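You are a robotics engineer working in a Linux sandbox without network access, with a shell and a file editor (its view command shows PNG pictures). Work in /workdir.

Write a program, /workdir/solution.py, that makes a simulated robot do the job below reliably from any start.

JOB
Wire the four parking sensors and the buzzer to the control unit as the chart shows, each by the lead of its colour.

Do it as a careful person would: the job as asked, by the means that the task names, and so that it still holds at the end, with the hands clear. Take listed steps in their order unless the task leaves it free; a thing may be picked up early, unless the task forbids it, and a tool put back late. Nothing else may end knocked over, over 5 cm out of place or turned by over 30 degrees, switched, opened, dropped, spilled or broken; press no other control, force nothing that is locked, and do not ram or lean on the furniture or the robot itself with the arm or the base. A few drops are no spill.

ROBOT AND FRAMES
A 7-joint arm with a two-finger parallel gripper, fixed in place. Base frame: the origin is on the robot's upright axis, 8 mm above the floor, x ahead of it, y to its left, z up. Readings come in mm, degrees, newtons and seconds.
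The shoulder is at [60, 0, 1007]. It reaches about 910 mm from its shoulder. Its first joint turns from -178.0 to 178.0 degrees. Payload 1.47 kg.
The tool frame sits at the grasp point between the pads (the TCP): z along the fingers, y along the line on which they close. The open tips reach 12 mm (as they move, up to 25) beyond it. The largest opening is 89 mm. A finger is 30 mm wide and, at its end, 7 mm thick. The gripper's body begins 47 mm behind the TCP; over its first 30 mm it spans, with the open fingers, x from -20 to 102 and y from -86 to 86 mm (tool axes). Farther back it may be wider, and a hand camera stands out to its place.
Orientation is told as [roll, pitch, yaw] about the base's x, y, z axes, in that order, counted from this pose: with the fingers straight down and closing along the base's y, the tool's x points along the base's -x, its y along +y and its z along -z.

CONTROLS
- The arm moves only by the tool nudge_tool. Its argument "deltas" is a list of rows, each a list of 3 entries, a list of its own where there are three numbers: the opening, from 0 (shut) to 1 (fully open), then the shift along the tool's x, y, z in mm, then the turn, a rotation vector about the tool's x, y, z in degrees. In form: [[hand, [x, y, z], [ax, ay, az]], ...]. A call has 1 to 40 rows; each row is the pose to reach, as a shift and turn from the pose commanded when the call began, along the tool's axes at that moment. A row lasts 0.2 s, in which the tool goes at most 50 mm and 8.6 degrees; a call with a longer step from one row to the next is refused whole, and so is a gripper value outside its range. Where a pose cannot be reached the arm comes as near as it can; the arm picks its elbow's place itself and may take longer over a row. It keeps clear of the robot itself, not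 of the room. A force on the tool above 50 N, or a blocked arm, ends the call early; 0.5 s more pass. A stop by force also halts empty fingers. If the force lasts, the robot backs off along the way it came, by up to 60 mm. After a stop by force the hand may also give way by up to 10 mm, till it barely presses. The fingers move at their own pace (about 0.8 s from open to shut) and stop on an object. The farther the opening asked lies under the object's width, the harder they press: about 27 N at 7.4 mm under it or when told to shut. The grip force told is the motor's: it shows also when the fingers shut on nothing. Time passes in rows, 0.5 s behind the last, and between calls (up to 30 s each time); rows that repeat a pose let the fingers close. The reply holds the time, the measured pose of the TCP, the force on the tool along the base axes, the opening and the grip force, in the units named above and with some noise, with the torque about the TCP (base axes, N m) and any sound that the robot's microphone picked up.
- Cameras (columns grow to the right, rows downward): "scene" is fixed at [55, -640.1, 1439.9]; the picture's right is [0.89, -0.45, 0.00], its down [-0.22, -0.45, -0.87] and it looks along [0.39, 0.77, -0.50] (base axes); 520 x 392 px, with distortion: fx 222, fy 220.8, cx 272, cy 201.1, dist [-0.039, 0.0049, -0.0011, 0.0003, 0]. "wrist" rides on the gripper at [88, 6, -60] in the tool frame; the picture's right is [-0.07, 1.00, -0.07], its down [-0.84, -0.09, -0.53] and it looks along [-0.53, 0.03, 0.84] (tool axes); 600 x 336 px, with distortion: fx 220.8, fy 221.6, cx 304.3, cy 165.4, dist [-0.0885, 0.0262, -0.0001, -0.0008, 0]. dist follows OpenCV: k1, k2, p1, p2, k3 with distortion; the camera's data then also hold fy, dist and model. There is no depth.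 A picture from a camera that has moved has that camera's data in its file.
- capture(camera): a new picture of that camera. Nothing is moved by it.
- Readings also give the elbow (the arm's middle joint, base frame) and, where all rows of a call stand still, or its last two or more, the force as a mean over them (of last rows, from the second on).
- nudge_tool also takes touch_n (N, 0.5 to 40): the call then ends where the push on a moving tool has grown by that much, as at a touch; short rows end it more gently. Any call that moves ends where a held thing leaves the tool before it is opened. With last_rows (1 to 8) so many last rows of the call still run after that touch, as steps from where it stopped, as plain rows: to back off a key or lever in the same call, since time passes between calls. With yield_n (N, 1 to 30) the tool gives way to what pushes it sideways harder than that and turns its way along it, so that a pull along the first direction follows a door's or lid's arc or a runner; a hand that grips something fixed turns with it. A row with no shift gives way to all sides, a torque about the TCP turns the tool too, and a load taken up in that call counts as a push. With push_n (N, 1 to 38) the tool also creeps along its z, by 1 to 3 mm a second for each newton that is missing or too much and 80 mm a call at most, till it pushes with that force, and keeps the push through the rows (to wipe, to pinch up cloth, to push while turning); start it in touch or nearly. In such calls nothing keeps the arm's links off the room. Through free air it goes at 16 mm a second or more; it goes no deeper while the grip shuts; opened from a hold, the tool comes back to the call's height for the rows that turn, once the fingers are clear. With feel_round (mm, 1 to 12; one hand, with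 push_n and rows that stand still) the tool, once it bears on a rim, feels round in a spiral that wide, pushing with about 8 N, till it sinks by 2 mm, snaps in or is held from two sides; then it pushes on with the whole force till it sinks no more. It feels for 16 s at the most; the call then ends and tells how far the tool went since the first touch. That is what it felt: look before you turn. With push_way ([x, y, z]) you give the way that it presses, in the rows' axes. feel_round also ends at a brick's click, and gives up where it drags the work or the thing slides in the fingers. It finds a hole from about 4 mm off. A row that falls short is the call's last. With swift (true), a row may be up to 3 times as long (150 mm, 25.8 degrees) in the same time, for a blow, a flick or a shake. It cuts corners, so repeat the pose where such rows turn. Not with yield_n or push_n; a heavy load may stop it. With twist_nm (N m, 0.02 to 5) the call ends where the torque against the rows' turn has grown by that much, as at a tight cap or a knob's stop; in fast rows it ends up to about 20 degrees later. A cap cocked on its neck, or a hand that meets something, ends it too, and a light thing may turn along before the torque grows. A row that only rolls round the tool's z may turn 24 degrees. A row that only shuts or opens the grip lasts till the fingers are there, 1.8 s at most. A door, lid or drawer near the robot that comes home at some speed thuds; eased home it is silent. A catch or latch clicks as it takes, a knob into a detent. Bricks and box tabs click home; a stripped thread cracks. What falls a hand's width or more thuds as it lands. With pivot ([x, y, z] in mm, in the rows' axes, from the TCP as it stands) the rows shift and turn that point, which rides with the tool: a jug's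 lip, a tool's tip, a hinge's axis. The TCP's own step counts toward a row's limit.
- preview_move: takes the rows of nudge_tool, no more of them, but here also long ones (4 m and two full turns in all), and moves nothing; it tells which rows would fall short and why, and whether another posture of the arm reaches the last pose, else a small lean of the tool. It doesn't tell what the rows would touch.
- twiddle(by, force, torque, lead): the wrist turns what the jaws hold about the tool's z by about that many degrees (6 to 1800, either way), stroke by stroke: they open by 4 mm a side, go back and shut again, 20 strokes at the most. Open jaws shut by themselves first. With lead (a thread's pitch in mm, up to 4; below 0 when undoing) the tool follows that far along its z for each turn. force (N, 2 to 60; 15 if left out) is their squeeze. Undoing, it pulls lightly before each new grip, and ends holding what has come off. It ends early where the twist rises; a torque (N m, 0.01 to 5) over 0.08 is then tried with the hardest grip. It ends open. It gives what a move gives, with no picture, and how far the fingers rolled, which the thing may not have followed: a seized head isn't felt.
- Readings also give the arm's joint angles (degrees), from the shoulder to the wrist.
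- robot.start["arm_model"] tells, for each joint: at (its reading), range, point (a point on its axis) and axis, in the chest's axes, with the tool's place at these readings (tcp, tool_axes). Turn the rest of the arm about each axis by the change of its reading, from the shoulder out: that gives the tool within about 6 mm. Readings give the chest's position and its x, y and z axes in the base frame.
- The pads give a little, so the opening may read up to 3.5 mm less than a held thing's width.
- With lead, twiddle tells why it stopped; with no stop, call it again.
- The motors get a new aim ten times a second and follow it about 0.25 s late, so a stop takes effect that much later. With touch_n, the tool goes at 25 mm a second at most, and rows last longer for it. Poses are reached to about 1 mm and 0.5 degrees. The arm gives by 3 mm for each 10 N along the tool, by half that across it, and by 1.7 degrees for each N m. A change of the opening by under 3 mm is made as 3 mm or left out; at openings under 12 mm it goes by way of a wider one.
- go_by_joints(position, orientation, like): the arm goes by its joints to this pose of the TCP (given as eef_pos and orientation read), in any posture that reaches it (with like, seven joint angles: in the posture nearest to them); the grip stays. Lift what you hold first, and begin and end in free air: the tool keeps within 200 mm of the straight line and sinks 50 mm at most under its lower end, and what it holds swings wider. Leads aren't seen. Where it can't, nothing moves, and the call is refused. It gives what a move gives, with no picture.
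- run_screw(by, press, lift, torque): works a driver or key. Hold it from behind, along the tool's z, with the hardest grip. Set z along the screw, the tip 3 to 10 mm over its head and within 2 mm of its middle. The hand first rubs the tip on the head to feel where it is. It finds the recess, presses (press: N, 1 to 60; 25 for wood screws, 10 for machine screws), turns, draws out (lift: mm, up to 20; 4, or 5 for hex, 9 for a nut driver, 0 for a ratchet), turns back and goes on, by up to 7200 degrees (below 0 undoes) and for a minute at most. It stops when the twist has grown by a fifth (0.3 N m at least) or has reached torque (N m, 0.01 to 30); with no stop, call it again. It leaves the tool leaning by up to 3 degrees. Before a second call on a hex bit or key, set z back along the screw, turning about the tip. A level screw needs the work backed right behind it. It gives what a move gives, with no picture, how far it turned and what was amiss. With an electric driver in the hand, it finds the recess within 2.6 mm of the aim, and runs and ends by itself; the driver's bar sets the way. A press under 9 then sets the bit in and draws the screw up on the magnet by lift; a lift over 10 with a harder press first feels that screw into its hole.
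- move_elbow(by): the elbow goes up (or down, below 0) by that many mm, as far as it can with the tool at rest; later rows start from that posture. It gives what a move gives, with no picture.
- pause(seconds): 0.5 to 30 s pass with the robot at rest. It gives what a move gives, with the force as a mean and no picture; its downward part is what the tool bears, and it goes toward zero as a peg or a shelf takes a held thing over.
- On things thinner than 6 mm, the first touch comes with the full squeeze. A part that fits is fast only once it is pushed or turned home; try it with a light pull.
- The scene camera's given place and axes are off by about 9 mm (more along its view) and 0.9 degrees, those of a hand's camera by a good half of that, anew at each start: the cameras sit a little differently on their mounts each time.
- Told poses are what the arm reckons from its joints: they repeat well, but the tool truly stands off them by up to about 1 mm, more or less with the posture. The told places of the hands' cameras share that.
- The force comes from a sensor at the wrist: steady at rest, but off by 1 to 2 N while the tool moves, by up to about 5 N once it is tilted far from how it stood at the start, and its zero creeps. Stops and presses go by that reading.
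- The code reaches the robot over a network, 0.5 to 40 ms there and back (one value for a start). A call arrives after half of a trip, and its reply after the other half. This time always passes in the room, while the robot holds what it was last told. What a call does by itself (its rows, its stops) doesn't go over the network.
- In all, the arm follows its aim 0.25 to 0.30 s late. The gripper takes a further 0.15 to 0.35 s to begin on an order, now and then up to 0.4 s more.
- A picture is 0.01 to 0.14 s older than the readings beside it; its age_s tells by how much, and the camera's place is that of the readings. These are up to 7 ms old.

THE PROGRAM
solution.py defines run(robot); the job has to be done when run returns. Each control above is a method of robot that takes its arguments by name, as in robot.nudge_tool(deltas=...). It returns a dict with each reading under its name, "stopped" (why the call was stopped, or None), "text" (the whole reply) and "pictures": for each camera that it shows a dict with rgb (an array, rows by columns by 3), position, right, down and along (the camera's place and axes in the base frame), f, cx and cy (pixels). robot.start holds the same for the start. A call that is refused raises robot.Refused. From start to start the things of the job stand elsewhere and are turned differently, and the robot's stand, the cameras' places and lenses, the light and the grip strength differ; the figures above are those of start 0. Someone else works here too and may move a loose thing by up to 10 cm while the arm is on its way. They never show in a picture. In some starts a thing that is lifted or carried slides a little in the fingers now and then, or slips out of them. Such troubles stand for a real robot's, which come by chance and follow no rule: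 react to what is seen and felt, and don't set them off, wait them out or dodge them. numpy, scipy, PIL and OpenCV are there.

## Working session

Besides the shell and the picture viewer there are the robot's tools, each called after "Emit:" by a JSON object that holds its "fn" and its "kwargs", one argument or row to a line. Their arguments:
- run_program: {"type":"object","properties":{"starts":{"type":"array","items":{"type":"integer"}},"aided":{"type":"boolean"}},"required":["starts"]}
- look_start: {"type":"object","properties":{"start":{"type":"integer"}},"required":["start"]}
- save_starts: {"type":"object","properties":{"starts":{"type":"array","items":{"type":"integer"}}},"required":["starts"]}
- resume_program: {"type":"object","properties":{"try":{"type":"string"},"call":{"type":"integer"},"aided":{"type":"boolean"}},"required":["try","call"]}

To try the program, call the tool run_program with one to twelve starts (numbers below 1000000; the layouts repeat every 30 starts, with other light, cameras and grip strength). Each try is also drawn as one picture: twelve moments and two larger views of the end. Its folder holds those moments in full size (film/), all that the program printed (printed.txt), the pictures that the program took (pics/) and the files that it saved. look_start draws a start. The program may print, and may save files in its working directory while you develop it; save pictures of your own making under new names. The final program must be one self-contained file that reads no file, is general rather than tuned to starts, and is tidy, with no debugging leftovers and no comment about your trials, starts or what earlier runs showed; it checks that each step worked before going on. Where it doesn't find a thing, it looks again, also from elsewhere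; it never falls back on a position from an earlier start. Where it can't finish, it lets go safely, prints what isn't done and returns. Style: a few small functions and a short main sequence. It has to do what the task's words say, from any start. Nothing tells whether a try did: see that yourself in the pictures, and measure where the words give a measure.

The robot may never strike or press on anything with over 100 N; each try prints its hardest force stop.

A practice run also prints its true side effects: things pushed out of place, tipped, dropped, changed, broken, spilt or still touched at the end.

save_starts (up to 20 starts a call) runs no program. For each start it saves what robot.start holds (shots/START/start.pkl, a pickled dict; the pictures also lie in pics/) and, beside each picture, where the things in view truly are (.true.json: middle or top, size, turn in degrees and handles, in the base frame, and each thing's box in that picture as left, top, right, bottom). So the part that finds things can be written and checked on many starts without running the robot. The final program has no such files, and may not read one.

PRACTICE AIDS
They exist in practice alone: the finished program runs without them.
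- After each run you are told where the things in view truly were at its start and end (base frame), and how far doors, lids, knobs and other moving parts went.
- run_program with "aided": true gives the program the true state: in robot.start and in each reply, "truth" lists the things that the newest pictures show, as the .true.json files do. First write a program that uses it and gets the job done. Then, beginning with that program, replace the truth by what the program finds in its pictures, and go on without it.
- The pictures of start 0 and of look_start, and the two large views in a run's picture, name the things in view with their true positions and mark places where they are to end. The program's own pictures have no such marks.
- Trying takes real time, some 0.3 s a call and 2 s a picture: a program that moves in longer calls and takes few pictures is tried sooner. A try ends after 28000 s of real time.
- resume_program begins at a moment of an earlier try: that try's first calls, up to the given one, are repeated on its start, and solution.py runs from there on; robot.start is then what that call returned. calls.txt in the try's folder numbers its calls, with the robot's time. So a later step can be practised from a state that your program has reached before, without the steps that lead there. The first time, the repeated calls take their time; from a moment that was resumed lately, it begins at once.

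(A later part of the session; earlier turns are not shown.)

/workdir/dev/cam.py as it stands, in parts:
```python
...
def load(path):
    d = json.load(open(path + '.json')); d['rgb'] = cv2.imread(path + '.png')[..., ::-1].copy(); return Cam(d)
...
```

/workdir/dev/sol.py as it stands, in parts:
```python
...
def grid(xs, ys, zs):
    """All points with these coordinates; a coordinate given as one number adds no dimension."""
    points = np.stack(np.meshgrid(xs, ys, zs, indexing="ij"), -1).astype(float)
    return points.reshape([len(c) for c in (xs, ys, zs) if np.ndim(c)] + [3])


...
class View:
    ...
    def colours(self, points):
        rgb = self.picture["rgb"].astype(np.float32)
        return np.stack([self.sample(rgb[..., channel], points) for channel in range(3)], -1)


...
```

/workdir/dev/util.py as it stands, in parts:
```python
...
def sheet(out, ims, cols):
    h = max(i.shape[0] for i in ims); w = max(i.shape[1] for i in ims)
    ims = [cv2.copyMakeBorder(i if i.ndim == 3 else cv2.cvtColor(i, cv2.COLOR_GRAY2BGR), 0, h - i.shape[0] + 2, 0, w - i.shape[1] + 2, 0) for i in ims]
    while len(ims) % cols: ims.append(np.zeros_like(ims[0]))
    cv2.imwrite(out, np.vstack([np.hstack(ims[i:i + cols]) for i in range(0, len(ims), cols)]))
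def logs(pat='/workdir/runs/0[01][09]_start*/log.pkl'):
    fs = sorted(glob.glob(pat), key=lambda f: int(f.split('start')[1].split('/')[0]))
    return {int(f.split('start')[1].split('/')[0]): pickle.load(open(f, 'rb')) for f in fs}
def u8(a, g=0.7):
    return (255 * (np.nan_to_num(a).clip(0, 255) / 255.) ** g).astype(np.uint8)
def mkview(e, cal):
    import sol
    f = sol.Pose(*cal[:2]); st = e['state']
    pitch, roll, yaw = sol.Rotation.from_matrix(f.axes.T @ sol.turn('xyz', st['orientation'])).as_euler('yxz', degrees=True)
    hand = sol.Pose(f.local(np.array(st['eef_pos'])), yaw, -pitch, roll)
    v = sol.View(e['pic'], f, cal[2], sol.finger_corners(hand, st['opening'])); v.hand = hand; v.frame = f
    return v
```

```bash
cd /workdir; cat parts/70_act.py parts/80_main.py
```

```text
# ---------------------------------------------------------------- handling

def take(arm, hand, opening, widths):
    """Lower the open fingers to the pose, shut them and check that they hold a thing within the widths."""
    arm.grip(opening)
    arm.settle(hand.moved(18 * Z))
    arm.move(hand, step=5, touch_n=4)
    if arm.pose.p[2] > hand.p[2] + 3:
        raise Trouble("the fingers came down on something")
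    if not widths[0] < arm.grip(0) < widths[1]:
        arm.grip(opening)
        raise Trouble("the fingers did not get it")


def pick_up(arm, views, colour, grasp, socket):
    """Look at the plug once more from close behind, and take it. Gives the plug's pose and the grip."""
    plug, grip, _ = grasp
    arm.travel(holding(grip, plug).moved(55 * Z))
    view = arm.look()
    contrast, plug = fit_plug(view, colour, [plug._replace(yaw=plug.yaw + more) for more in range(-12, 13, 2)],
                              cloud(np.arange(-4, 4.1, 0.5), np.arange(-3, 3.1, 0.5), 0))
    note("hover", contrast, grasp[0].local(plug.p), plug.yaw - grasp[0].yaw)
    grasp = plan_grasp(arm, [*views, view], [plug], socket)
    if contrast < 0.25 or grasp is None:
        raise Trouble("the plug does not lie as it seemed")
    _, grip, opening = grasp
    note("grasp", plug, grip, opening)
    take(arm, holding(grip, plug), opening, (12, 16.5))
    return plug, grip._replace(p=arm.pose.local(plug.p) * [1, 0, 1])


def lay_down(arm, overview, held, height, opening):
    """Put what the hand holds on a free part of the table, with the hand at this height."""
    start, end = plan_lay_down(arm, overview, held)
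    note("lay", end)
    arm.reach(start, end, touch_n=10)
    arm.shift((height - end.p[2]) * Z, step=5, touch_n=4)
    let_go(arm, opening)


def let_go(arm, opening):
    arm.grip(opening)
    arm.shift(over(105, arm.pose.p[2]) * arm.pose._replace(tilt=0).axes[:, 2], touch_n=10)
    arm.grip(RESTING)


def pull_clear(arm, overview, views, colour, spot, plugs):
    """Bring a plug that can't be taken by its sides where it lies onto free table."""
    holds = [(*hold, plug) for plug in plugs for hold in end_holds(views, plug)]
    holds += [(*hold, None) for hold in cord_holds(views, colour, spot)]
    cost, hold = cheapest((cost + arm.strain(hand) + arm.dice.random(), (hand, *rest)) for cost, hand, *rest in holds)
    note("pinch", cost, hold)
    if cost > 30:
        raise Trouble("there is no room to take the lead")
    hand, opening, plug = hold
    arm.travel(hand.moved(55 * Z))
    take(arm, hand, opening, (24, 31) if plug else (0.8, 12))
    offset = hand.local(plug.p if plug else spot)
    held = Pose(offset / max(1, np.linalg.norm(offset) / 60), plug.yaw - hand.yaw if plug else heading(offset))
    lay_down(arm, overview, held, hand.p[2] + 1, opening)


def line_up(arm, colour, grip, socket):
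    """With the plug before the socket: how it sits in the fingers, and where the hole is."""
    view, hand = arm.look(), arm.pose
    plug = Pose(hand.at(grip.p), hand.yaw, hand.tilt + grip.tilt, hand.roll)
    contrast, seen = fit_plug(view, colour, [plug._replace(tilt=plug.tilt + more) for more in range(-24, 25, 2)],
                              cloud(0, np.arange(-2, 2.1, 0.25), np.arange(-9, 9.1, 0.25)))
    hole, score = find_hole(view, socket_place(socket), 4, socket == "buzzer")
    note("in hand", contrast, plug.local(seen.p), seen.tilt - plug.tilt, "hole", score, hole - socket_place(socket))
    return grip, hole if score > 0.7 else socket_place(socket)


def push_home(arm, grip, hole):
    """Push step by step, giving way sideways. True if the plug snapped in and holds a light pull."""
    rest, snapped = arm.force, False
    for _ in range(16):
        arm.shift(3 * X + 0.25 * (arm.force - rest) * [0, 1, 1])
        snapped |= "snap" in arm.state.get("heard", "")
        push, depth = (rest - arm.force)[0], arm.pose.at(grip.at(PIN * X))[0] - hole[0]
        note("push", arm.force - rest, arm.pose.at(grip.at(PIN * X)) - hole, snapped)
        if push > (22 if snapped else 34 if depth > 1.5 else 12):
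            break
    for _ in range(3):
        arm.shift((arm.force - rest - 4 * X * snapped) * [0.4, 0.25, 0.25])
        note("ease", arm.force - rest, arm.pose.at(grip.at(PIN * X)) - hole)
    holds = snapped and (arm.force - rest)[0] > 1.5
    arm.shift(0.35 * (arm.force - rest))
    return holds


def plug_in(arm, colour, grip, socket):
    """Push the held plug into the socket, feeling round the hole where it misses."""
    grip, hole = line_up(arm, colour, grip, socket)
    roll = arm.pose.roll
    for y, z in ((0, 0), (0, 2.5), (0, -2.5), (2.5, 0), (-2.5, 0), (0, 5), (0, -5)):
        arm.settle(holding(grip, Pose(hole + [-PIN - 4, y, z], 0.0, 0.0, roll)))
        if push_home(arm, grip, hole):
            return True
        arm.shift(-(arm.pose.at(grip.at(PIN * X))[0] - hole[0] + 5) * X)
    return False


def connect(arm, overview, colour, spot, socket):
    """One go at bringing the plug at the spot into the socket. True if it is in."""
    views = look_closely(arm, spot)
    plugs = find_plugs(views, colour, spot)
    grasp = plan_grasp(arm, views, plugs, socket)
    note("CONNECT", colour, socket, spot, plugs)
    if grasp is None:
        pull_clear(arm, overview, views, colour, spot, plugs)
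        return False
    plug, grip = pick_up(arm, views, colour, grasp, socket)
    cost, way = plan_carry(arm, plug, grip, socket)
    note("carry", cost, way[-2].yaw - way[0].yaw, way[-1].roll)
    arm.reach(*(holding(grip, pose) for pose in way), touch_n=10)
    if not plug_in(arm, colour, grip, socket):
        arm.shift(-50 * X)
        lay_down(arm, overview, grip, holding(grip, plug).p[2] + 1, 27)
        return False
    let_go(arm, 22)
    return True


# ---------------------------------------------------------------- the job

def wire(arm, chart, plugged):
    goes = dict.fromkeys(chart, 0)
    for _ in range(24):
        wanted = {colour: [name for name in ends if name not in plugged] for colour, ends in chart.items()}
        if not any(wanted.values()):
            return
        try:
            overview = look_down(arm, -30)
            spots = {colour: thick_spot(overview, colour, plugged & set(chart[colour]))
                     for colour in chart if wanted[colour]}
            colour = max(spots, key=lambda c: spots[c][0] + spots[c][1][0] / 500 - over(goes[c], 2))
            goes[colour] += 1
            if connect(arm, overview, colour, spots[colour][1], wanted[colour][0]):
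                plugged.add(wanted[colour][0])
                goes[colour] = 0
        except Trouble as trouble:
            note("TROUBLE", trouble)
            let_go(arm, max(arm.state["opening"] + 6, PINCH))


def run(robot):
    arm, plugged = Arm(robot), set()
    arm.grip(RESTING)
    spot_bumper(arm)
    measure_bumper(arm)
    chart = chart_rows(arm.look_at([150, -30, 260], [-170, 0, 400], range(-40, 41, 10)))
    wire(arm, chart, plugged)
    look_down(arm, -30)
    print("missing", set(SOCKET_Y) - plugged)
```

```bash
cd /workdir; cat parts/30_bumper.py parts/35_holes.py parts/40_chart.py; cat dev/show.py; cat dev/ed.py; cat dev/util.py
```

```text
# ---------------------------------------------------------------- the bumper and its sockets

def bumper_pattern():
    """Points on the bumper's light parts (unit, sensors, labels) and on the black round them."""
    sensors = np.array([y for name, y in SOCKET_Y.items() if name.startswith("sensor")])
    beside = np.add.outer(sensors, [-38, 38]).ravel()
    light = np.vstack([cloud(0, range(-70, 71, 28), [30, 52]), cloud([4, 10], sensors, 54),
                       cloud(45, sensors, [83, 89]), cloud(-25, range(-380, 300, 130), 0)])
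    dark = np.vstack([cloud(0, SOCKET_Y["buzzer"], [20, 45]), cloud(45, beside, [20, 86]),
                      cloud(45, range(-360, 300, 90), 116)])
    return np.vstack([light, dark]), np.r_[np.ones(len(light)), np.zeros(len(dark))]


def correlation(values, pattern):
    """Correlation of each row of values with the pattern; it shrinks as more values are missing."""
    seen = ~np.isnan(values)
    count = np.maximum(seen.sum(-1, keepdims=True), 1)
    values = np.nan_to_num(values)
    a = (values - values.sum(-1, keepdims=True) / count) * seen
    b = (pattern - (pattern * seen).sum(-1, keepdims=True) / count) * seen
    spread = ((a * a).sum(-1) + 0.02 * len(pattern)) * pattern.var() * len(pattern)
    return (a * b).sum(-1) / np.sqrt(spread)


def match_bumper(view, shoulder):
    """How well the bumper's pattern fits this view (placed in the base frame) at best, and where."""
    points, pattern = bumper_pattern()
    cell, half = 4, 1400
    span = np.arange(-half, half, cell)
    heights, layer = np.unique(points[:, 2], return_inverse=True)
    image = np.log(cv2.GaussianBlur(view.grey, (0, 0), 2) + 8)
    maps = np.stack([view.sample(image, grid(span, span, BENCH_HEIGHT + z)) for z in heights], -1)

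    def best(centres, yaw):
        cells = np.rint((centres[:, None] + points @ turn("z", yaw).T + half) / cell).astype(int)
        scores = correlation(maps[cells[..., 0], cells[..., 1], layer], pattern)
        return scores.max(), Pose(centres[scores.argmax()], yaw)

    centres = cloud(span[::2], span[::2], BENCH_HEIGHT)[np.isfinite(maps[::2, ::2]).any(-1).ravel()]
    centres = centres[np.abs(np.linalg.norm((centres - shoulder)[:, :2], axis=1) - 620) < 240]
    fits = []
    for yaw in np.arange(-180, 180, 2.0):
        near = centres[np.abs(wrap(heading(centres - shoulder) - yaw)) < 60]
        if len(near):
            around = best(near, yaw)[1].p + cloud(range(-6, 7, 2), range(-6, 7, 2), 0)
            fits += [best(around, yaw + more) for more in (-0.67, 0.0, 0.67)]
    return max(fits, key=lambda fit: fit[0], default=(0.0, None))



def hole_scores(view, centre, half_y, half_z, ringed=False):
    """Places on the upright plane round centre, and how much each looks like a socket's hole."""
    cell, margin = 0.5, 11
    places = centre + grid(0, *(np.arange(-half / cell - margin, half / cell + margin + 1) * cell
                                for half in (half_y, half_z)))
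    radius = np.hypot(*np.mgrid[-margin:margin + 1, -margin:margin + 1]) * cell
    pattern = np.exp(-((radius - 3.2) / 1.1) ** 2) if ringed else np.tanh((radius - 2.6) / 1.2)
    face = view.sample(np.log(view.grey + 12), places)
    scores = cv2.matchTemplate(np.nan_to_num(face), pattern.astype(np.float32), cv2.TM_CCOEFF_NORMED)
    inner = np.s_[margin:-margin, margin:-margin]
    return places[inner], scores * ndimage.minimum_filter(np.isfinite(face), 2 * margin + 1)[inner]


def find_hole(view, guess, within, ringed=False):
    """The best hole near the guess: its place on the guess's plane, and its score."""
    places, scores = hole_scores(view, guess, within + 2, within + 2, ringed)
    i, j = np.unravel_index(scores[4:-4, 4:-4].argmax(), np.subtract(scores.shape, 8))
    peak = np.s_[i:i + 9, j:j + 9]
    weights = over(scores[peak], scores[i + 4, j + 4] - 0.15)
    return np.average(places[peak].reshape(-1, 3), axis=0, weights=weights.ravel()), scores[i + 4, j + 4]


def find_unit(view):
    """Guesses at the holes A to E, from the best row of five holes near where they should be."""
    fits = []
    for x in range(-48, 49, 6):
        places, scores = hole_scores(view, np.array([x, 0, SOCKET_Z]), 130, 70)
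        scores = ndimage.gaussian_filter(ndimage.maximum_filter(scores, (5, 11)), 2)
        row = np.array([scores[first:len(scores) - 256 + first] for first in range(0, 257, 64)])
        row = row.mean(axis=0) + row.min(axis=0)
        fits.append((row.max(), places[128:].reshape(-1, 3)[row.argmax()]))
    middle = max(fits, key=lambda fit: fit[0])[1]
    return {name: middle + SOCKET_Y[name] * Y for name in "ABCDE"}


def socket_place(name):
    return np.array([0.0, SOCKET_Y[name], SOCKET_Z])


def calibrate(arm, sightings):
    """Fit the bumper's frame and the camera's mount to the holes seen; gives the mean error in pixels."""
    def placed(values):
        return Pose(arm.frame.p + values[:3], arm.frame.yaw + values[3]), values[4:]

    def errors(values):
        pixels = [View(picture, *placed(values)).project(place) - pixel for picture, place, pixel in sightings]
        return np.r_[np.ravel(pixels), values[4:] / [10, 10, 12, 1.2, 1.2, 1.2]]

    fit = least_squares(errors, np.r_[np.full(4, 0.5), arm.mount], loss="soft_l1", f_scale=0.8)
    arm.frame, arm.mount = placed(fit.x)
    return np.abs(fit.fun[:-6]).mean()


def spot_bumper(arm):
    """Look round for the bumper and take its rough frame."""
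    arm.frame, best = BASE, (0.0, None)
    ahead, side = heading(arm.pose.p - arm.shoulder), np.sign(arm.state["joint angles"][6])
    for swing, enough in ((0, 0.75), (-50, 0.75), (50, 0.6), (-100, 0.6), (100, 0.6)):
        bearing = ahead + swing * np.sign(ahead)
        arm.travel(Pose(Pose(arm.shoulder, bearing).at([370, 0, 95]), bearing + 22 * side, 8))
        best = max(best, match_bumper(arm.look(), arm.shoulder), key=lambda fit: fit[0])
        if best[0] > enough:
            break
    if best[0] < 0.5:
        raise Trouble("the bumper is not in sight")
    shoulder, arm.frame = arm.shoulder, best[1]
    front = arm.look_at([0, -45, SOCKET_Z], [-250, -45, 420], range(-30, 31, 10))
    arm.frame = match_bumper(View(front.picture, BASE, arm.mount), shoulder)[1]


def measure_bumper(arm):
    """Sight the sockets from several sides. That fixes the bumper's frame and the camera's mount."""
    sightings = []
    for y, eye, facing in ((0, [-175, 0, 200], 0), (0, [-140, 110, 170], -60), (0, [-150, -30, 220], 180),
                           (0, [-140, -110, 170], 60), (-285, [-160, -270, 170], 0), (195, [-160, 180, 170], 0)):
        view = arm.look_at([0, y, SOCKET_Z], eye, range(facing - 30, facing + 31, 10))
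        near = {name: socket_place(name) for name in SOCKET_Y if abs(SOCKET_Y[name] - eye[1]) < 120}
        holes = {name: find_hole(view, guess, 6, name == "buzzer")
                 for name, guess in (near if y else find_unit(view)).items()}
        sightings += [(view.picture, socket_place(name), view.project(place))
                      for name, (place, score) in holes.items() if score > 0.75]
        if len(sightings) < 5 or calibrate(arm, sightings) > 1.0:
            raise Trouble("the sockets can't be made out")


# ---------------------------------------------------------------- the chart

def glyph(sign, width, height):
    """A dark sign of this size with a light border."""
    ink = cv2.putText(np.zeros((140, 140), np.uint8), sign, (20, 115), cv2.FONT_HERSHEY_SIMPLEX, 4, 255, 11)
    if sign == "1":
        cv2.line(ink, (40, 115), (88, 115), 255, 11)
    left, top, wide, high = cv2.boundingRect(ink)
    ink = cv2.resize(ink[top:top + high, left:left + wide], (width, height), interpolation=cv2.INTER_AREA)
    return -cv2.GaussianBlur(np.pad(ink, 2).astype(np.float32), (0, 0), 1)


def read_signs(sheet, places, glyphs):
    """A different one of the named glyphs for each place on the sheet, and the worst match."""
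    patches = [cv2.getRectSubPix(sheet, (max(g.shape[1] for g in glyphs.values()) + 6, 38), place)
               for place in places]
    scores = np.array([[cv2.matchTemplate(patch, pattern, cv2.TM_CCOEFF_NORMED).max()
                        for pattern in glyphs.values()] for patch in patches])
    rows, picks = linear_sum_assignment(scores, maximize=True)
    return [list(glyphs)[pick] for pick in picks], scores[rows, picks].min()


def chart_rows(view):
    """The two sockets for each colour, or None if the chart can't be read. White gets the two left over."""
    sheet = view.colours(EASEL.at(grid(0, range(300, -220, -1), range(60, -230, -1)))).swapaxes(0, 1)
    sheet = np.nan_to_num(sheet / np.nanmedian(sheet[50:240, 100:440], axis=(0, 1)), nan=1.0)
    bars = [cv2.minMaxLoc(cv2.blur(mask, (180, 9))) for mask in tint_masks(sheet).values()]
    middles, grey = np.array([bar[3] for bar in bars], float), sheet.mean(axis=2)
    last_signs = {f"sensor {n}": glyph(n, 10, 14) for n in "1234"} | {"buzzer": glyph("R", 15, 17)}
    devices, first = read_signs(grey, middles + [-104, -7], last_signs)
    ports, second = read_signs(grey, middles + [118, -7], {port: glyph(port, 22, 26) for port in "ABCDE"})
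    if min(first, second, *(bar[1] for bar in bars)) < 0.45:
        return None
    rest = sorted(set(SOCKET_Y) - set(devices + ports), key=len, reverse=True)
    return dict(zip([*TINTS, "white"], [*zip(devices, ports), tuple(rest)]))


import sys; from util import *
# usage: show.py run_dir cols scale idx...
d=glob.glob('/workdir/runs/'+sys.argv[1])[0]; L=pickle.load(open(d+'/log.pkl','rb')); ims=[]; sc=float(sys.argv[3])
for k in map(int,sys.argv[4:]):
    im=cv2.resize(u8(L[k]['pic']['rgb'][...,::-1].astype(float),.8),None,fx=sc,fy=sc,interpolation=cv2.INTER_AREA if sc<1 else cv2.INTER_CUBIC); cv2.putText(im,str(k),(4,14),0,.5,(0,255,255)); ims.append(im)
sheet('/workdir/v/a.png',ims,int(sys.argv[2]))
import re, glob
def _file(key):
    fs=[f for f in glob.glob('/workdir/parts/*.py') if key in open(f).read()]; assert len(fs)==1, (key, fs); return fs[0]
def sub(a, b):
    p=_file(a); s=open(p).read(); open(p,'w').write(s.replace(a,b))
def fn(name, text):
    p=_file('def '+name+'('); s=open(p).read(); a=s.index('def '+name+'(')
    if s[a-1]==' ':
        a-=4; m=re.search(r'\n\n(?=    def |    @|\n)', s[a:])
    else: m=re.search(r'\n\n\n(?=def |class |# ---|[A-Z]|\Z)', s[a:])
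    b=a+m.start() if m else len(s)-1
    open(p,'w').write(s[:a]+text.strip('\n')+s[b:] if text else s[:a]+s[b:].lstrip('\n'))
import json, pickle, glob, time, cv2, numpy as np
def pic(path):
    path = path[:-4] if path.endswith('.png') else path
    d = json.load(open(path + '.json')); d['rgb'] = cv2.imread(path + '.png')[..., ::-1].copy(); return d
def sheet(out, ims, cols):
    h = max(i.shape[0] for i in ims); w = max(i.shape[1] for i in ims)
    ims = [cv2.copyMakeBorder(i if i.ndim == 3 else cv2.cvtColor(i, cv2.COLOR_GRAY2BGR), 0, h - i.shape[0] + 2, 0, w - i.shape[1] + 2, 0) for i in ims]
    while len(ims) % cols: ims.append(np.zeros_like(ims[0]))
    cv2.imwrite(out, np.vstack([np.hstack(ims[i:i + cols]) for i in range(0, len(ims), cols)]))
def logs(pat='/workdir/runs/0[01][09]_start*/log.pkl'):
    fs = sorted(glob.glob(pat), key=lambda f: int(f.split('start')[1].split('/')[0]))
    return {int(f.split('start')[1].split('/')[0]): pickle.load(open(f, 'rb')) for f in fs}
def u8(a, g=0.7):
    return (255 * (np.nan_to_num(a).clip(0, 255) / 255.) ** g).astype(np.uint8)
def mkview(e, cal):
    import sol
    f = sol.Pose(*cal[:2]); st = e['state']
    pitch, roll, yaw = sol.Rotation.from_matrix(f.axes.T @ sol.turn('xyz', st['orientation'])).as_euler('yxz', degrees=True)
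    hand = sol.Pose(f.local(np.array(st['eef_pos'])), yaw, -pitch, roll)
    v = sol.View(e['pic'], f, cal[2], sol.finger_corners(hand, st['opening'])); v.hand = hand; v.frame = f
    return v
```

```bash
cd /workdir; grep -v -E ' (push|ease) ' runs/016_start0/log.txt | cut -c1-190
```

```text
  62 #12 c45 CONNECT green sensor 3 [-47.0 -214.0 0.0] (<[-108.0 -166.0 7.5] [115.0 0.0 0.0]> <[-55.0 -210.0 7.5] [130.0 0.0 0.0]>)
  66 #13 c49 hover 0.86 [-0.5 0.0 0.0] 0
  66 #13 c49 grasp <[-107.8 -166.5 7.5] [115.0 0.0 0.0]> <[4.2 0.0 -22.9] [0.0 -12.0 0.0]> 27
  75 #13 c53 carry 3.39 -115.00 10
  86 #14 c56 in hand 0.58 [-2.9 -0.3 -6.6] -24.00 hole 0.97 [0.0 0.5 0.6]
 101 #14 c70 HEARD pop
 134 #18 c101 CONNECT green A [-45.0 -194.0 0.0] (<[-49.0 -192.0 7.5] [85.0 0.0 0.0]>)
 134 #18 c101 pinch 5.14 (<[-54.2 -191.5 35.0] [-5.0 12.0 0.0]> 42 <[-49.0 -192.0 7.5] [85.0 0.0 0.0]>)
 154 #18 c110 lay <[-94.9 -167.7 70.0] [-25.0 12.5 0.0]>
 181 #22 c128 CONNECT green A [-85.0 -166.0 0.0] (<[-90.0 -168.0 7.5] [75.0 0.0 0.0]>)
 185 #23 c132 hover 0.91 [0.0 0.0 0.0] -2
 185 #23 c132 grasp <[-90.0 -168.0 7.5] [73.0 0.0 0.0]> <[4.2 0.0 -22.9] [0.0 -12.0 0.0]> 27
 193 #23 c136 carry 4.78 287.00 0
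 212 #24 c140 in hand 0.69 [0.0 0.2 0.2] -4.00 hole 0.97 [0.0 1.1 0.6]
 228 #24 c155 HEARD pop
 244 #24 c172 HEARD pop
 279 #24 c209 HEARD pop
 304 #24 c234 lay <[-58.1 40.0 70.0] [-0.0 12.3 0.0]>
 332 #28 c252 CONNECT green A [-45.0 43.0 0.0] (<[-51.0 44.0 7.5] [-25.0 0.0 0.0]> <[-70.0 53.0 7.5] [155.0 0.0 0.0]>)
 337 #29 c256 hover 0.61 [0.0 0.0 0.0] 2
 337 #29 c256 grasp <[-51.0 44.0 7.5] [-23.0 0.0 0.0]> <[4.2 0.0 -22.9] [0.0 -12.0 0.0]> 27
 346 #29 c261 TROUBLE the fingers did not get it
 368 #33 c277 CONNECT yellow sensor 2 [-88.0 3.0 0.0] (<[-92.0 1.0 7.5] [-85.0 0.0 0.0]> <[-130.0 -9.0 7.5] [-85.0 0.0 0.0]>)
 373 #34 c281 hover 0.65 [-0.5 -0.0 0.0] 4
 373 #34 c281 grasp <[-92.1 1.5 7.5] [-81.0 0.0 0.0]> <[4.2 0.0 -22.9] [0.0 -12.0 0.0]> 21
 381 #34 c285 carry 1.35 81.00 0
 392 #35 c288 in hand 0.83 [0.1 0.7 1.0] -6.00 hole 0.97 [0.0 0.9 0.7]
 420 #35 c317 HEARD pop
 456 #35 c355 HEARD pop
 479 #35 c377 lay <[-58.7 123.2 70.0] [-20.0 12.0 0.0]>
 505 #39 c394 CONNECT yellow sensor 2 [-42.0 120.0 0.0] (<[-50.0 119.0 7.5] [0.0 0.0 0.0]>)
 510 #40 c398 hover 0.72 [-0.5 -0.5 0.0] 0
 510 #40 c398 grasp <[-50.5 118.5 7.5] [0.0 0.0 0.0]> <[4.2 0.0 -22.9] [0.0 -12.0 0.0]> 27
 518 #40 c402 carry 0.00 0.00 0
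 526 #41 c405 in hand 0.84 [0.1 0.3 1.0] -6.00 hole 0.98 [0.0 0.6 0.4]
 542 #41 c421 HEARD pop
 558 #41 c438 HEARD pop
 595 #45 c470 CONNECT red sensor 1 [-114.0 111.0 0.0] (<[-121.0 114.0 7.5] [-55.0 0.0 0.0]> <[-154.0 89.0 7.5] [-55.0 0.0 0.0]>)
 601 #46 c475 hover 0.76 [-1.0 0.0 0.0] 0
 601 #46 c475 grasp <[-121.6 114.8 7.5] [-55.0 0.0 0.0]> <[3.5 0.0 -24.7] [0.0 -18.0 0.0]> 27
 610 #46 c479 carry 2.35 55.00 10
 620 #47 c482 in hand 0.87 [0.1 -0.0 1.0] -4.00 hole 0.97 [0.0 0.8 0.9]
 703 #51 c560 CONNECT yellow D [-118.0 47.0 0.0] (<[-122.0 46.0 7.5] [-80.0 0.0 0.0]>)
 708 #52 c564 hover 0.66 [0.5 0.0 0.0] 0
 708 #52 c564 grasp <[-121.9 45.5 7.5] [-80.0 0.0 0.0]> <[4.2 0.0 -22.9] [0.0 -12.0 0.0]> 21
 716 #52 c568 carry 1.34 80.00 0
 724 #53 c571 in hand 0.82 [0.1 0.5 1.0] -8.00 hole 0.97 [0.0 0.8 0.8]
 741 #53 c587 HEARD pop
 775 #57 c618 CONNECT blue sensor 4 [-177.0 -111.0 0.0] (<[-181.0 -106.0 7.5] [90.0 0.0 0.0]> <[-226.0 -158.0 7.5] [85.0 0.0 0.0]>)
 784 #58 c622 hover 0.90 [-2.0 -0.0 0.0] 0
 784 #58 c622 grasp <[-226.2 -160.0 7.5] [85.0 0.0 0.0]> <[4.2 0.0 -22.9] [0.0 -12.0 0.0]> 27
 792 #58 c626 carry 1.89 -85.00 10
 807 #59 c629 in hand 0.64 [1.4 0.7 3.8] -20.00 hole 0.98 [0.0 0.8 0.4]
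 823 #59 c645 HEARD pop
 837 #59 c660 HEARD pop
 862 #59 c687 HEARD pop
 899 #59 c724 lay <[-57.4 -332.7 70.0] [19.8 12.0 0.0]>
 923 #63 c741 CONNECT blue sensor 4 [-37.0 -322.0 0.0] (<[-47.0 -327.0 7.5] [-5.0 0.0 0.0]>)
 923 #63 c741 pinch 4.89 (<[-105.0 -324.0 25.5] [180.0 0.0 0.0]> 13.00 None)
 937 #63 c749 lay <[-112.1 -317.2 70.0] [219.8 -0.0 0.0]>
 964 #67 c766 CONNECT blue sensor 4 [-55.0 -288.0 0.0] (<[-65.0 -292.0 7.5] [10.0 0.0 0.0]>)
 969 #68 c770 hover 0.89 [-0.5 -0.0 0.0] 2
 969 #68 c770 grasp <[-65.5 -292.1 7.5] [12.0 0.0 0.0]> <[4.2 0.0 -22.9] [0.0 -12.0 0.0]> 27
 980 #68 c776 carry 0.70 -12.00 10
 988 #69 c779 in hand 0.64 [-2.7 0.3 -6.2] -24.00 hole 0.97 [0.0 0.7 0.8]
1021 #73 c809 CONNECT blue E [-172.0 -170.0 0.0] (<[-176.0 -173.0 7.5] [80.0 0.0 0.0]>)
1025 #74 c813 hover 0.92 [-0.0 1.0 0.0] 2
1025 #74 c813 grasp <[-177.0 -172.9 7.5] [82.0 0.0 0.0]> <[4.2 0.0 -22.9] [0.0 -12.0 0.0]> 27
1033 #74 c817 carry 4.97 278.00 0
1049 #75 c821 in hand 0.73 [0.1 0.5 0.5] -6.00 hole 0.98 [0.0 0.7 0.5]
1085 #79 c851 CONNECT red B [-163.0 101.0 0.0] (<[-158.0 92.0 7.5] [-55.0 0.0 0.0]>)
1085 #79 c851 pinch 3.04 (<[-179.0 121.0 25.5] [310.0 0.0 0.0]> 13.00 None)
1097 #79 c857 lay <[-125.9 100.1 70.0] [-50.2 -0.0 0.0]>
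1126 #83 c875 CONNECT red B [-95.0 69.0 0.0] (<[-101.0 72.0 7.5] [-50.0 0.0 0.0]>)
1126 #83 c875 pinch 4.65 (<[-129.0 104.0 25.5] [130.0 0.0 0.0]> 13.00 None)
1141 #83 c881 lay <[-143.7 65.3 70.0] [129.5 -0.0 0.0]>
1170 #87 c899 CONNECT red B [-110.0 29.0 0.0] (<[-114.0 32.0 7.5] [-50.0 0.0 0.0]>)
1175 #88 c903 hover 0.78 [-1.0 -1.0 0.0] -2
1175 #88 c903 grasp <[-115.4 32.2 7.5] [-52.0 0.0 0.0]> <[4.2 0.0 -22.9] [0.0 -12.0 0.0]> 27
1185 #88 c909 carry 0.87 52.00 0
1191 #89 c912 in hand 0.79 [0.1 0.3 0.5] -6.00 hole 0.99 [0.0 0.5 0.7]
1236 #93 c952 CONNECT white buzzer [-174.0 -23.0 0.0] (<[-179.0 -26.0 7.5] [-120.0 0.0 0.0]> <[-246.0 13.0 7.5] [-125.0 0.0 0.0]>)
1243 #94 c956 hover 0.80 [-0.5 -0.0 0.0] 0
1243 #94 c956 grasp <[-178.8 -25.6 7.5] [-120.0 0.0 0.0]> <[4.2 0.0 -22.9] [0.0 -12.0 0.0]> 27
1251 #94 c960 carry 2.44 120.00 -10
1263 #95 c963 in hand 0.40 [1.9 1.8 4.6] -22.00 hole 0.83 [0.0 0.7 0.2]
1297 #99 c992 CONNECT white C [-249.0 14.0 0.0] (<[-252.0 10.0 7.5] [-105.0 0.0 0.0]>)
1303 #100 c996 hover 0.82 [-1.5 0.1 0.0] -2
1303 #100 c996 grasp <[-251.6 11.4 7.5] [-107.0 0.0 0.0]> <[4.2 0.0 -22.9] [0.0 -12.0 0.0]> 27
1311 #100 c1000 carry 1.78 107.00 0
1322 #101 c1003 in hand 0.41 [1.8 2.0 4.4] -22.00 hole 0.97 [0.0 0.8 0.3]
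1370 #105 c1046 CONNECT green A [-137.0 127.0 0.0] ()
1370 #105 c1046 pinch 81.43 (<[-55.0 61.0 25.5] [300.0 0.0 0.0]> 13.00 None)
1370 #105 c1046 TROUBLE there is no room to take the lead
1390 #109 c1061 CONNECT green A [-137.0 127.0 0.0] ()
1390 #109 c1061 pinch 95.42 (<[-54.0 59.0 25.5] [300.0 0.0 0.0]> 13.00 None)
1390 #109 c1061 TROUBLE there is no room to take the lead
1411 #113 c1076 CONNECT green A [-137.0 126.0 0.0] ()
1411 #113 c1076 pinch 119.78 (<[-54.0 58.0 25.5] [290.0 0.0 0.0]> 13.00 None)
1411 #113 c1076 TROUBLE there is no room to take the lead
1430 #117 c1091 CONNECT green A [-137.0 126.0 0.0] ()
1430 #117 c1091 pinch 81.30 (<[-55.0 61.0 25.5] [300.0 0.0 0.0]> 13.00 None)
1430 #117 c1091 TROUBLE there is no room to take the lead
1450 #121 c1106 CONNECT green A [-137.0 127.0 0.0] ()
1450 #121 c1106 pinch 97.87 (<[-56.0 61.0 25.5] [290.0 0.0 0.0]> 13.00 None)
1450 #121 c1106 TROUBLE there is no room to take the lead
1469 #125 c1121 CONNECT green A [-137.0 127.0 0.0] ()
1469 #125 c1121 pinch 82.23 (<[-55.0 59.0 25.5] [300.0 0.0 0.0]> 13.00 None)
1469 #125 c1121 TROUBLE there is no room to take the lead
1488 #129 c1136 CONNECT green A [-137.0 126.0 0.0] ()
1488 #129 c1136 pinch 116.74 (<[-54.0 58.0 25.5] [290.0 0.0 0.0]> 13.00 None)
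1488 #129 c1136 TROUBLE there is no room to take the lead
```

```bash
cd /workdir; awk '$1>=86 && $1<=250' runs/016_start0/log.txt | grep -E 'push|ease|HEARD' | cut -c1-120; sed -n '/^c56 /,/^c75 /p' runs/016_start0/moves.txt | cut -c1-140
```

```text
  91 #14 c58 push [0.1 -0.2 -0.1] [-0.5 -0.4 0.0] False
  92 #14 c59 push [-3.0 -0.1 0.5] [0.6 -0.1 -0.2] False
  92 #14 c60 push [-6.7 0.7 1.5] [1.9 -0.2 -0.5] False
  94 #14 c61 push [-11.2 0.1 3.5] [3.2 -0.4 -0.5] False
  94 #14 c62 push [-16.0 -0.4 3.7] [4.2 -0.2 -0.6] False
  95 #14 c63 push [-18.7 -0.5 4.3] [5.0 -0.4 -0.7] False
  96 #14 c64 push [-16.5 -0.0 2.3] [8.2 -0.5 -0.7] True
  97 #14 c65 push [-23.1 -0.0 4.7] [9.0 -0.4 -0.7] True
  98 #14 c66 ease [3.7 -0.2 -9.1] [9.0 -0.5 -0.6]
  99 #14 c67 ease [2.6 -0.2 -7.6] [9.0 -0.5 -0.6]
 100 #14 c68 ease [0.3 -0.1 -5.3] [9.0 -0.5 -0.6]
 101 #14 c70 HEARD pop
 106 #14 c74 push [-0.4 -0.2 -0.1] [-1.0 0.2 2.3] False
 107 #14 c75 push [-4.1 1.0 0.8] [0.5 0.4 1.0] False
 108 #14 c76 push [-7.2 -0.9 0.6] [1.6 -0.2 0.1] False
 108 #14 c77 push [-9.5 -0.5 0.3] [3.0 -0.5 -0.5] False
 110 #14 c78 push [-15.1 -0.7 2.3] [4.0 -0.3 -0.5] False
 110 #14 c79 push [-18.8 0.3 3.1] [4.6 -0.3 -0.6] False
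 111 #14 c80 push [-17.8 -0.4 2.7] [8.9 -0.2 -0.7] True
 112 #14 c81 push [-24.1 0.1 4.1] [9.0 -0.2 -0.8] True
 113 #14 c82 ease [5.4 -0.4 -10.3] [9.0 -0.2 -0.6]
 114 #14 c83 ease [-0.3 -0.1 -8.6] [9.0 -0.2 -0.7]
 115 #14 c84 ease [1.8 -0.7 -7.3] [8.9 -0.3 -0.6]
 216 #24 c142 push [0.4 0.0 0.1] [-1.0 -0.2 0.5] False
 217 #24 c143 push [-2.6 -0.7 0.4] [0.8 0.1 -0.2] False
 218 #24 c144 push [-5.9 -0.9 0.6] [1.8 0.2 -0.5] False
 219 #24 c145 push [-9.1 -2.5 1.6] [3.2 -0.4 -0.7] False
 220 #24 c146 push [-14.4 -3.9 4.0] [3.9 -0.4 -0.5] False
 221 #24 c147 push [-16.9 -2.7 3.3] [4.4 -0.4 -0.7] False
 222 #24 c148 push [-20.5 -3.8 4.0] [5.2 -0.2 -0.7] False
 223 #24 c149 push [-16.3 0.0 1.0] [9.3 -0.5 -0.6] True
 224 #24 c150 push [-22.7 -2.2 3.5] [9.3 -0.4 -0.6] True
 225 #24 c151 ease [1.5 6.9 -7.6] [9.2 -0.6 -0.5]
 226 #24 c152 ease [1.6 4.6 -5.0] [9.2 -0.5 -0.4]
 227 #24 c153 ease [0.9 2.9 -3.7] [9.1 -0.5 -0.5]
 228 #24 c155 HEARD pop
 232 #24 c159 push [-0.2 0.2 -0.1] [-1.1 -1.3 2.4] False
 233 #24 c160 push [-2.5 0.1 -0.2] [0.1 -0.8 2.0] False
 234 #24 c161 push [-5.4 -0.7 -0.2] [1.1 0.0 0.6] False
 235 #24 c162 push [-8.2 -0.8 -0.3] [1.9 -0.1 -0.1] False
 236 #24 c163 push [-11.5 -2.1 1.5] [3.5 -0.4 -0.5] False
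 237 #24 c164 push [-15.7 -3.1 2.0] [4.3 -0.4 -0.5] False
 238 #24 c165 push [-19.9 -3.9 3.2] [5.0 -0.5 -0.6] False
 239 #24 c166 push [-16.7 -1.7 0.8] [9.2 -0.4 -0.5] True
 240 #24 c167 push [-22.2 -3.6 3.1] [9.4 -0.4 -0.6] True
 241 #24 c168 ease [1.4 6.5 -8.0] [9.3 -0.4 -0.4]
 242 #24 c169 ease [1.5 4.4 -5.4] [9.3 -0.5 -0.4]
 243 #24 c170 ease [0.8 2.8 -3.8] [9.3 -0.5 -0.4]
 244 #24 c172 HEARD pop
 246 #24 c174 push [-0.3 -0.0 0.1] [-1.2 -0.0 -2.9] False
 247 #24 c175 push [-4.2 -1.4 1.8] [0.0 0.5 -3.0] False
 248 #24 c176 push [-9.5 -3.0 3.5] [0.0 0.4 -2.9] False
 249 #24 c177 push [-13.6 -3.1 3.7] [0.1 0.5 -3.0] False
 250 #24 c178 ease [-2.6 1.2 -0.5] [1.1 0.3 -1.4]
```

```bash
cd /workdir; grep -v -E ' (push|ease|hover|carry) ' runs/016_start29/log.txt | sed 's/ 0.0 0.0\]/]/g; s/ 7.5\]/]/g; s/\.0 / /g; s/\.0\]/]/g' | cut -c1-150 | head -100
```

```text
  66 #12 c46 CONNECT green sensor 3 [-65 -170 0] (<[-93 -113] [90]> <[-68 -164] [100]>)
  76 #13 c51 grasp <[-92.5 -112.5] [88]> <[4.2 0 -22.9] [0 -12 0]> 27
  94 #14 c58 in hand 0.69 [1.7 -0.2 4.2] -22.00 hole 0.97 [0 -0.2 0.4]
 130 #18 c89 CONNECT green A [-59 -160 0] (<[-63 -159] [80]>)
 140 #19 c94 grasp <[-63 -159] [80]> <[4.2 0 -22.9] [0 -12 0]> 21
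 168 #20 c102 in hand 0.63 [1.5 -0.3 3.7] -22.00 hole 0.98 [0 -0 0.1]
 186 #20 c119 HEARD pop
 223 #24 c151 CONNECT yellow sensor 2 [-86 -26 0] (<[-126 -40] [-75]> <[-86 -26] [-70]>)
 230 #25 c156 grasp <[-85.7 -27] [-72]> <[4.2 0 -22.9] [0 -12 0]> 27
 250 #26 c163 in hand 0.79 [0 -0 0.2] -6.00 hole 0.97 [0 -0 0.2]
 267 #26 c179 HEARD pop
 306 #30 c213 CONNECT red sensor 1 [-144 82 0] (<[-202 85] [-105]> <[-149 78] [-105]>)
 313 #31 c218 grasp <[-149.4 78.6] [-105]> <[4.2 0 -22.9] [0 -12 0]> 21
 336 #32 c225 in hand 0.75 [0.2 0.3 1.7] -8.00 hole 0.97 [0 -0.1 -0.2]
 368 #32 c257 HEARD pop
 409 #32 c298 TROUBLE stopped in row 1: the force on the tool changed by as much as was asked; the commanded pose now lies on the row's line, as far a
 434 #36 c314 CONNECT red sensor 1 [9 293 0] ()
 434 #36 c314 pinch inf None
 434 #36 c314 TROUBLE there is no room to take the lead
 457 #40 c329 CONNECT red sensor 1 [9 293 0] ()
 457 #40 c329 pinch inf None
 457 #40 c329 TROUBLE there is no room to take the lead
 476 #44 c345 CONNECT blue sensor 4 [-155 -71 0] (<[-187 -65] [75]> <[-159 -67] [85]>)
 486 #45 c350 grasp <[-158.5 -67] [85]> <[4.4 0 -21] [0 -6 0]> 21
 513 #46 c358 in hand 0.76 [2.3 -0.5 5.3] -24.00 hole 0.97 [0 0 0.3]
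 562 #50 c401 CONNECT blue E [-195 -128 0] (<[-198 -129] [65]>)
 562 #50 c401 pinch 1.96 (<[-189.5 -133 33.7] [155 22 0]> 42 <[-198 -129] [65]>)
 577 #50 c408 lay <[-141 -117.6 70] [195.1 22 0]>
 603 #54 c426 CONNECT blue E [-147 -125 0] (<[-149 -120] [90]>)
 612 #55 c431 grasp <[-150 -120] [92]> <[4.2 0 -22.9] [0 -12 0]> 27
 639 #56 c441 in hand 0.69 [1.6 -0.5 3.9] -22.00 hole 0.98 [0 0.1 0.2]
 688 #60 c484 CONNECT white buzzer [-199 9 0] (<[-202 14] [-60]> <[-238 -7] [-60]>)
 694 #61 c489 grasp <[-201.8 14.7] [-60]> <[4.2 0 -22.9] [0 -12 0]> 27
 716 #62 c496 in hand 0.24 [2 0.5 4.6] -24.00 hole 0.84 [0 -0.1 0.2]
 731 #62 c510 HEARD pop
 766 #66 c540 CONNECT white C [-28 -167 0] ()
 766 #66 c540 pinch 112.76 (<[-144 -60 25.5] [280]> 13.00 None)
 766 #66 c540 TROUBLE there is no room to take the lead
 787 #70 c556 CONNECT white C [-28 -167 0] ()
 787 #70 c556 pinch 103.20 (<[-144 -60 25.5] [280]> 13.00 None)
 787 #70 c556 TROUBLE there is no room to take the lead
 810 #74 c573 CONNECT white C [-28 -167 0] ()
 810 #74 c573 pinch 109.16 (<[-143 -66 25.5] [280]> 13.00 None)
 810 #74 c573 TROUBLE there is no room to take the lead
 831 #78 c589 CONNECT yellow D [-126 -38 0] ()
 831 #78 c589 pinch 24.81 (<[-125 122 25.5] [330]> 13.00 None)
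 846 #78 c598 lay <[-99.7 89.3 70] [-29.9 -0 0]>
 877 #82 c617 CONNECT yellow D [-124 -44 0] (<[-124 -45] [-75]>)
 885 #83 c623 grasp <[-123.6 -46.4] [-75]> <[4.2 0 -22.9] [0 -12 0]> 27
 902 #84 c631 in hand 0.71 [0.1 0 0.5] -6.00 hole 0.96 [0 -0.2 0.3]
 944 #88 c662 CONNECT red sensor 1 [9 293 0] ()
 944 #88 c662 pinch inf None
 944 #88 c662 TROUBLE there is no room to take the lead
 967 #92 c678 CONNECT white C [-284 -181 0] (<[-283 -179] [-80]>)
 967 #92 c678 pinch 8.70 (<[-265.6 -175.9 30.3] [-170 22 0]> 42 <[-283 -179] [-80]>)
 981 #92 c685 lay <[-218.6 -173.6 70] [-229.9 22.1 0]>
1013 #96 c702 CONNECT red sensor 1 [9 293 0] ()
1013 #96 c702 pinch inf None
1013 #96 c702 TROUBLE there is no room to take the lead
1035 #100 c718 CONNECT white C [-236 -169 0] (<[-236 -168] [-125]>)
1042 #101 c723 grasp <[-235.2 -166.7] [-121]> <[2.4 0 -26.2] [0 -24 0]> 27
1065 #102 c730 in hand 0.03 [2.3 -2 5.3] -24.00 hole 0.90 [0 0 -0.3]
1180 #102 c846 lay <[-62.6 14.6 70] [-20 23.9 0]>
1212 #106 c864 CONNECT red sensor 1 [9 293 0] ()
1212 #106 c864 pinch inf None
1212 #106 c864 TROUBLE there is no room to take the lead
1233 #110 c880 CONNECT white C [-46 16 0] (<[-44 18] [5]>)
1239 #111 c885 TROUBLE the plug does not lie as it seemed
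1265 #115 c900 CONNECT red sensor 1 [9 294 0] ()
1265 #115 c900 pinch inf None
1265 #115 c900 TROUBLE there is no room to take the lead
1286 #119 c916 CONNECT white C [-47 16 0] (<[-52 17] [10]>)
1286 #119 c916 pinch 13.95 (<[-105 -45 25.5] [260]> 13.00 None)
1300 #119 c924 lay <[-143.6 -97.4 70] [-60 -0.3 0]>
1334 #123 c941 CONNECT red sensor 1 [9 293 0] ()
1334 #123 c941 pinch inf None
1334 #123 c941 TROUBLE there is no room to take the lead
```

```bash
cd /workdir/dev; python3 show.py '016_start29' 2 1.3 63 77 102 111; awk '$1>=1065 && $1<=1100' ../runs/016_start29/log.txt | grep -E 'push|HEARD' | cut -c1-120
```

```text
1069 #102 c732 push [-0.3 0.0 -0.1] [-0.9 -0.1 -0.1] False
1070 #102 c733 push [-3.1 -0.1 0.5] [-0.1 -0.2 -0.3] False
1071 #102 c734 push [-7.0 -0.7 1.1] [0.8 0.1 -0.5] False
1072 #102 c735 push [-13.1 -1.8 3.7] [0.9 0.1 -0.5] False
1079 #102 c742 push [-0.6 -0.3 0.0] [-1.1 -0.7 2.4] False
1080 #102 c743 push [-3.9 -0.4 -0.4] [0.2 -0.3 1.6] False
1081 #102 c744 push [-7.1 -0.5 0.1] [1.3 -0.2 0.8] False
1082 #102 c745 push [-10.6 -0.6 0.7] [2.6 0.1 0.0] False
1083 #102 c746 push [-14.7 -1.1 2.4] [3.4 0.2 0.1] False
1084 #102 c747 push [-18.5 -1.2 2.6] [4.0 0.1 0.1] False
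1084 #102 c748 push [-21.1 -1.4 3.6] [5.1 0.1 0.1] False
1086 #102 c749 push [-25.5 -1.3 3.3] [5.8 -0.0 -0.5] False
1086 #102 c750 push [-27.9 -0.5 1.5] [6.6 -0.2 -1.0] False
1087 #102 c751 push [-31.4 -1.0 1.3] [7.6 -0.2 -1.4] False
1088 #102 c752 push [-34.9 -1.6 1.8] [9.3 -0.3 -2.4] False
1097 #102 c761 push [-0.1 -0.1 0.0] [-0.7 -0.7 -2.7] False
1098 #102 c762 push [-0.9 0.2 -0.4] [2.2 -0.5 -3.0] False
1099 #102 c763 push [-6.1 -0.9 2.0] [2.7 -0.3 -2.9] False
1100 #102 c764 push [-12.3 -2.0 4.5] [2.6 -0.2 -3.0] False
```

View /workdir/v/a.png

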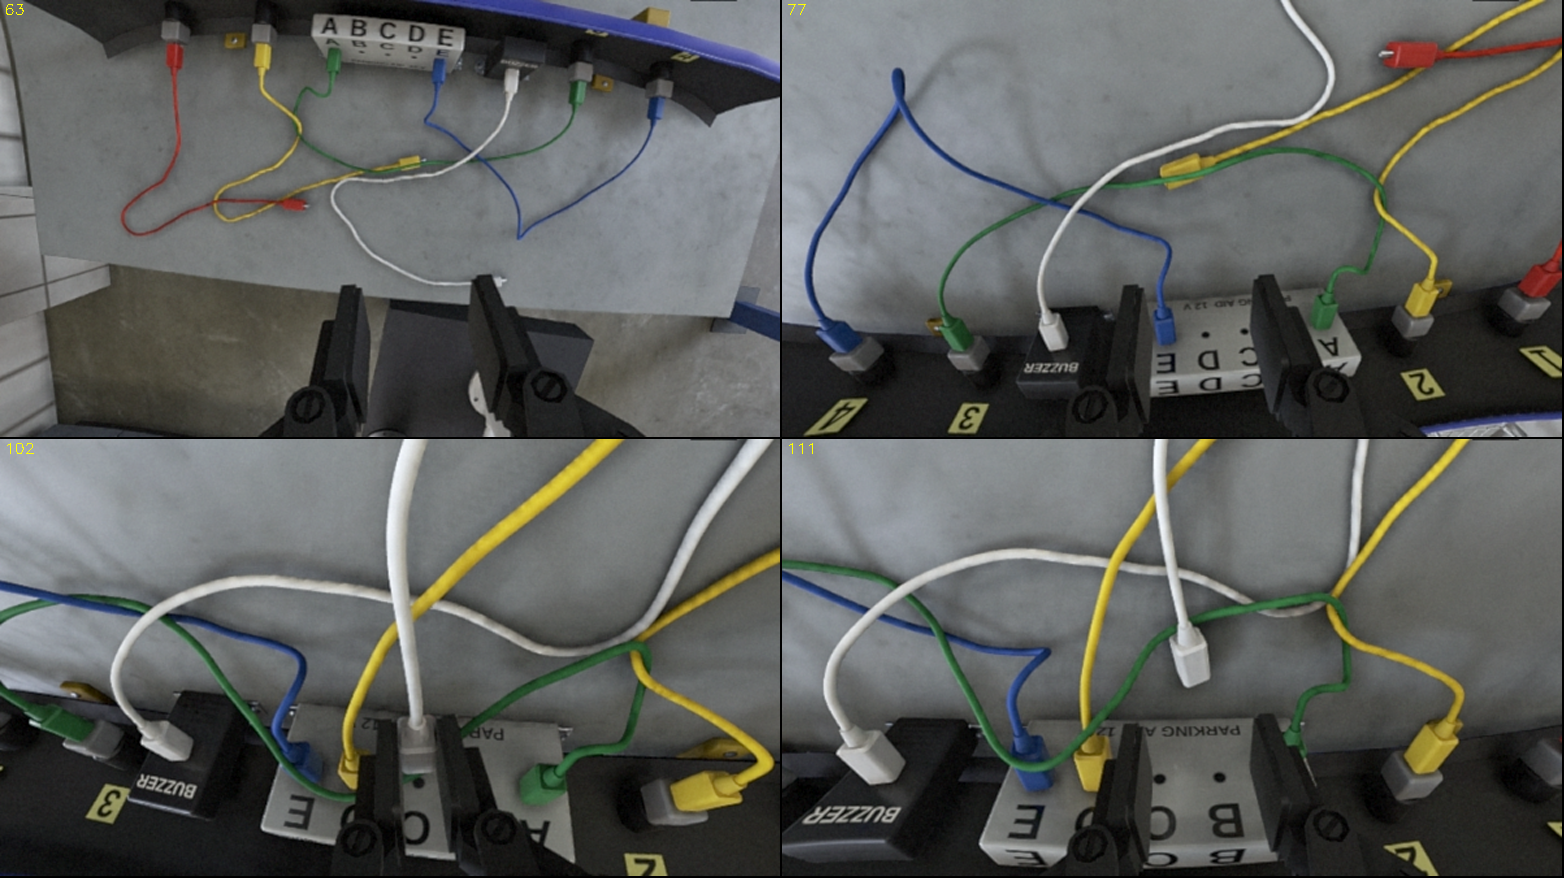

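```bash
cd /workdir/dev; ls; python3 - <<'E'
from util import *
import sol
L=logs(); cal=pickle.load(open('cal.pkl','rb'))
print(len(L), type(cal), list(cal)[:3], len(L[0]))
for k,e in enumerate(L[0]):
    v=mkview(e,cal[0]); print(k, e.get('tag',''), v.p.round(), round(v.hand.yaw))
E
```

```text
base.py
cal.pkl
cam.py
ed.py
h_log.py
h_probe.py
h_survey.py
mont.py
show.py
sol.py
t1.py
t10.py
t11.py
t12.py
t13.py
t14.py
t15.py
t16.py
t2.py
t3.py
t4.py
t5.py
t6.py
t7.py
t8.py
t9.py
util.py
15 <class 'dict'> [0, 1, 2] 18
0 sweep [-530.   34.  415.] 53
1 sweep [-342. -110.  416.] 3
2 front [-263.  -39.  428.] -1
3 chart [-209.  -30.  487.] -1
4 chart [-177.   50.  409.] -11
5 sock [-178.   10.  198.] -1
6 sock [-164.  199.  176.] 9
7 sock [-147.  120.  178.] -41
8 over [-157.   14.  438.] -161
9 scan [-222.   32.  207.] -136
10 scan [-222. -111.  208.] 104
11 scan [-325.  -38.  210.] 134
12 scan [-220.   27.  209.] 89
13 scan [-222. -109.  209.] 104
14 scan [-325.  -38.  209.] 134
15 sock [-155.  -18.  230.] 149
16 sock [-149. -101.  177.] 39
17 sock [-174. -267.  177.] -41
```

```bash
cd /workdir/dev; python3 - <<'E'
from util import *
import sol
L=logs(); cal=pickle.load(open('cal.pkl','rb')); ims=[]
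for s in L:
    e=[e for e in L[s] if e.get('tag')=='over'][0]; v=mkview(e,cal[s])
    im=u8(v.colours(sol.grid(np.arange(30,-345,-1.6),np.arange(380,-450,-1.6),7))[...,::-1],.8).copy(); cv2.putText(im,str(s),(4,14),0,.5,(0,255,255)); ims.append(im)
sheet('/workdir/v/a.png',ims,3)
E
```

```text
Traceback (most recent call last):
  File "<stdin>", line 5, in <module>
IndexError: list index out of range
```

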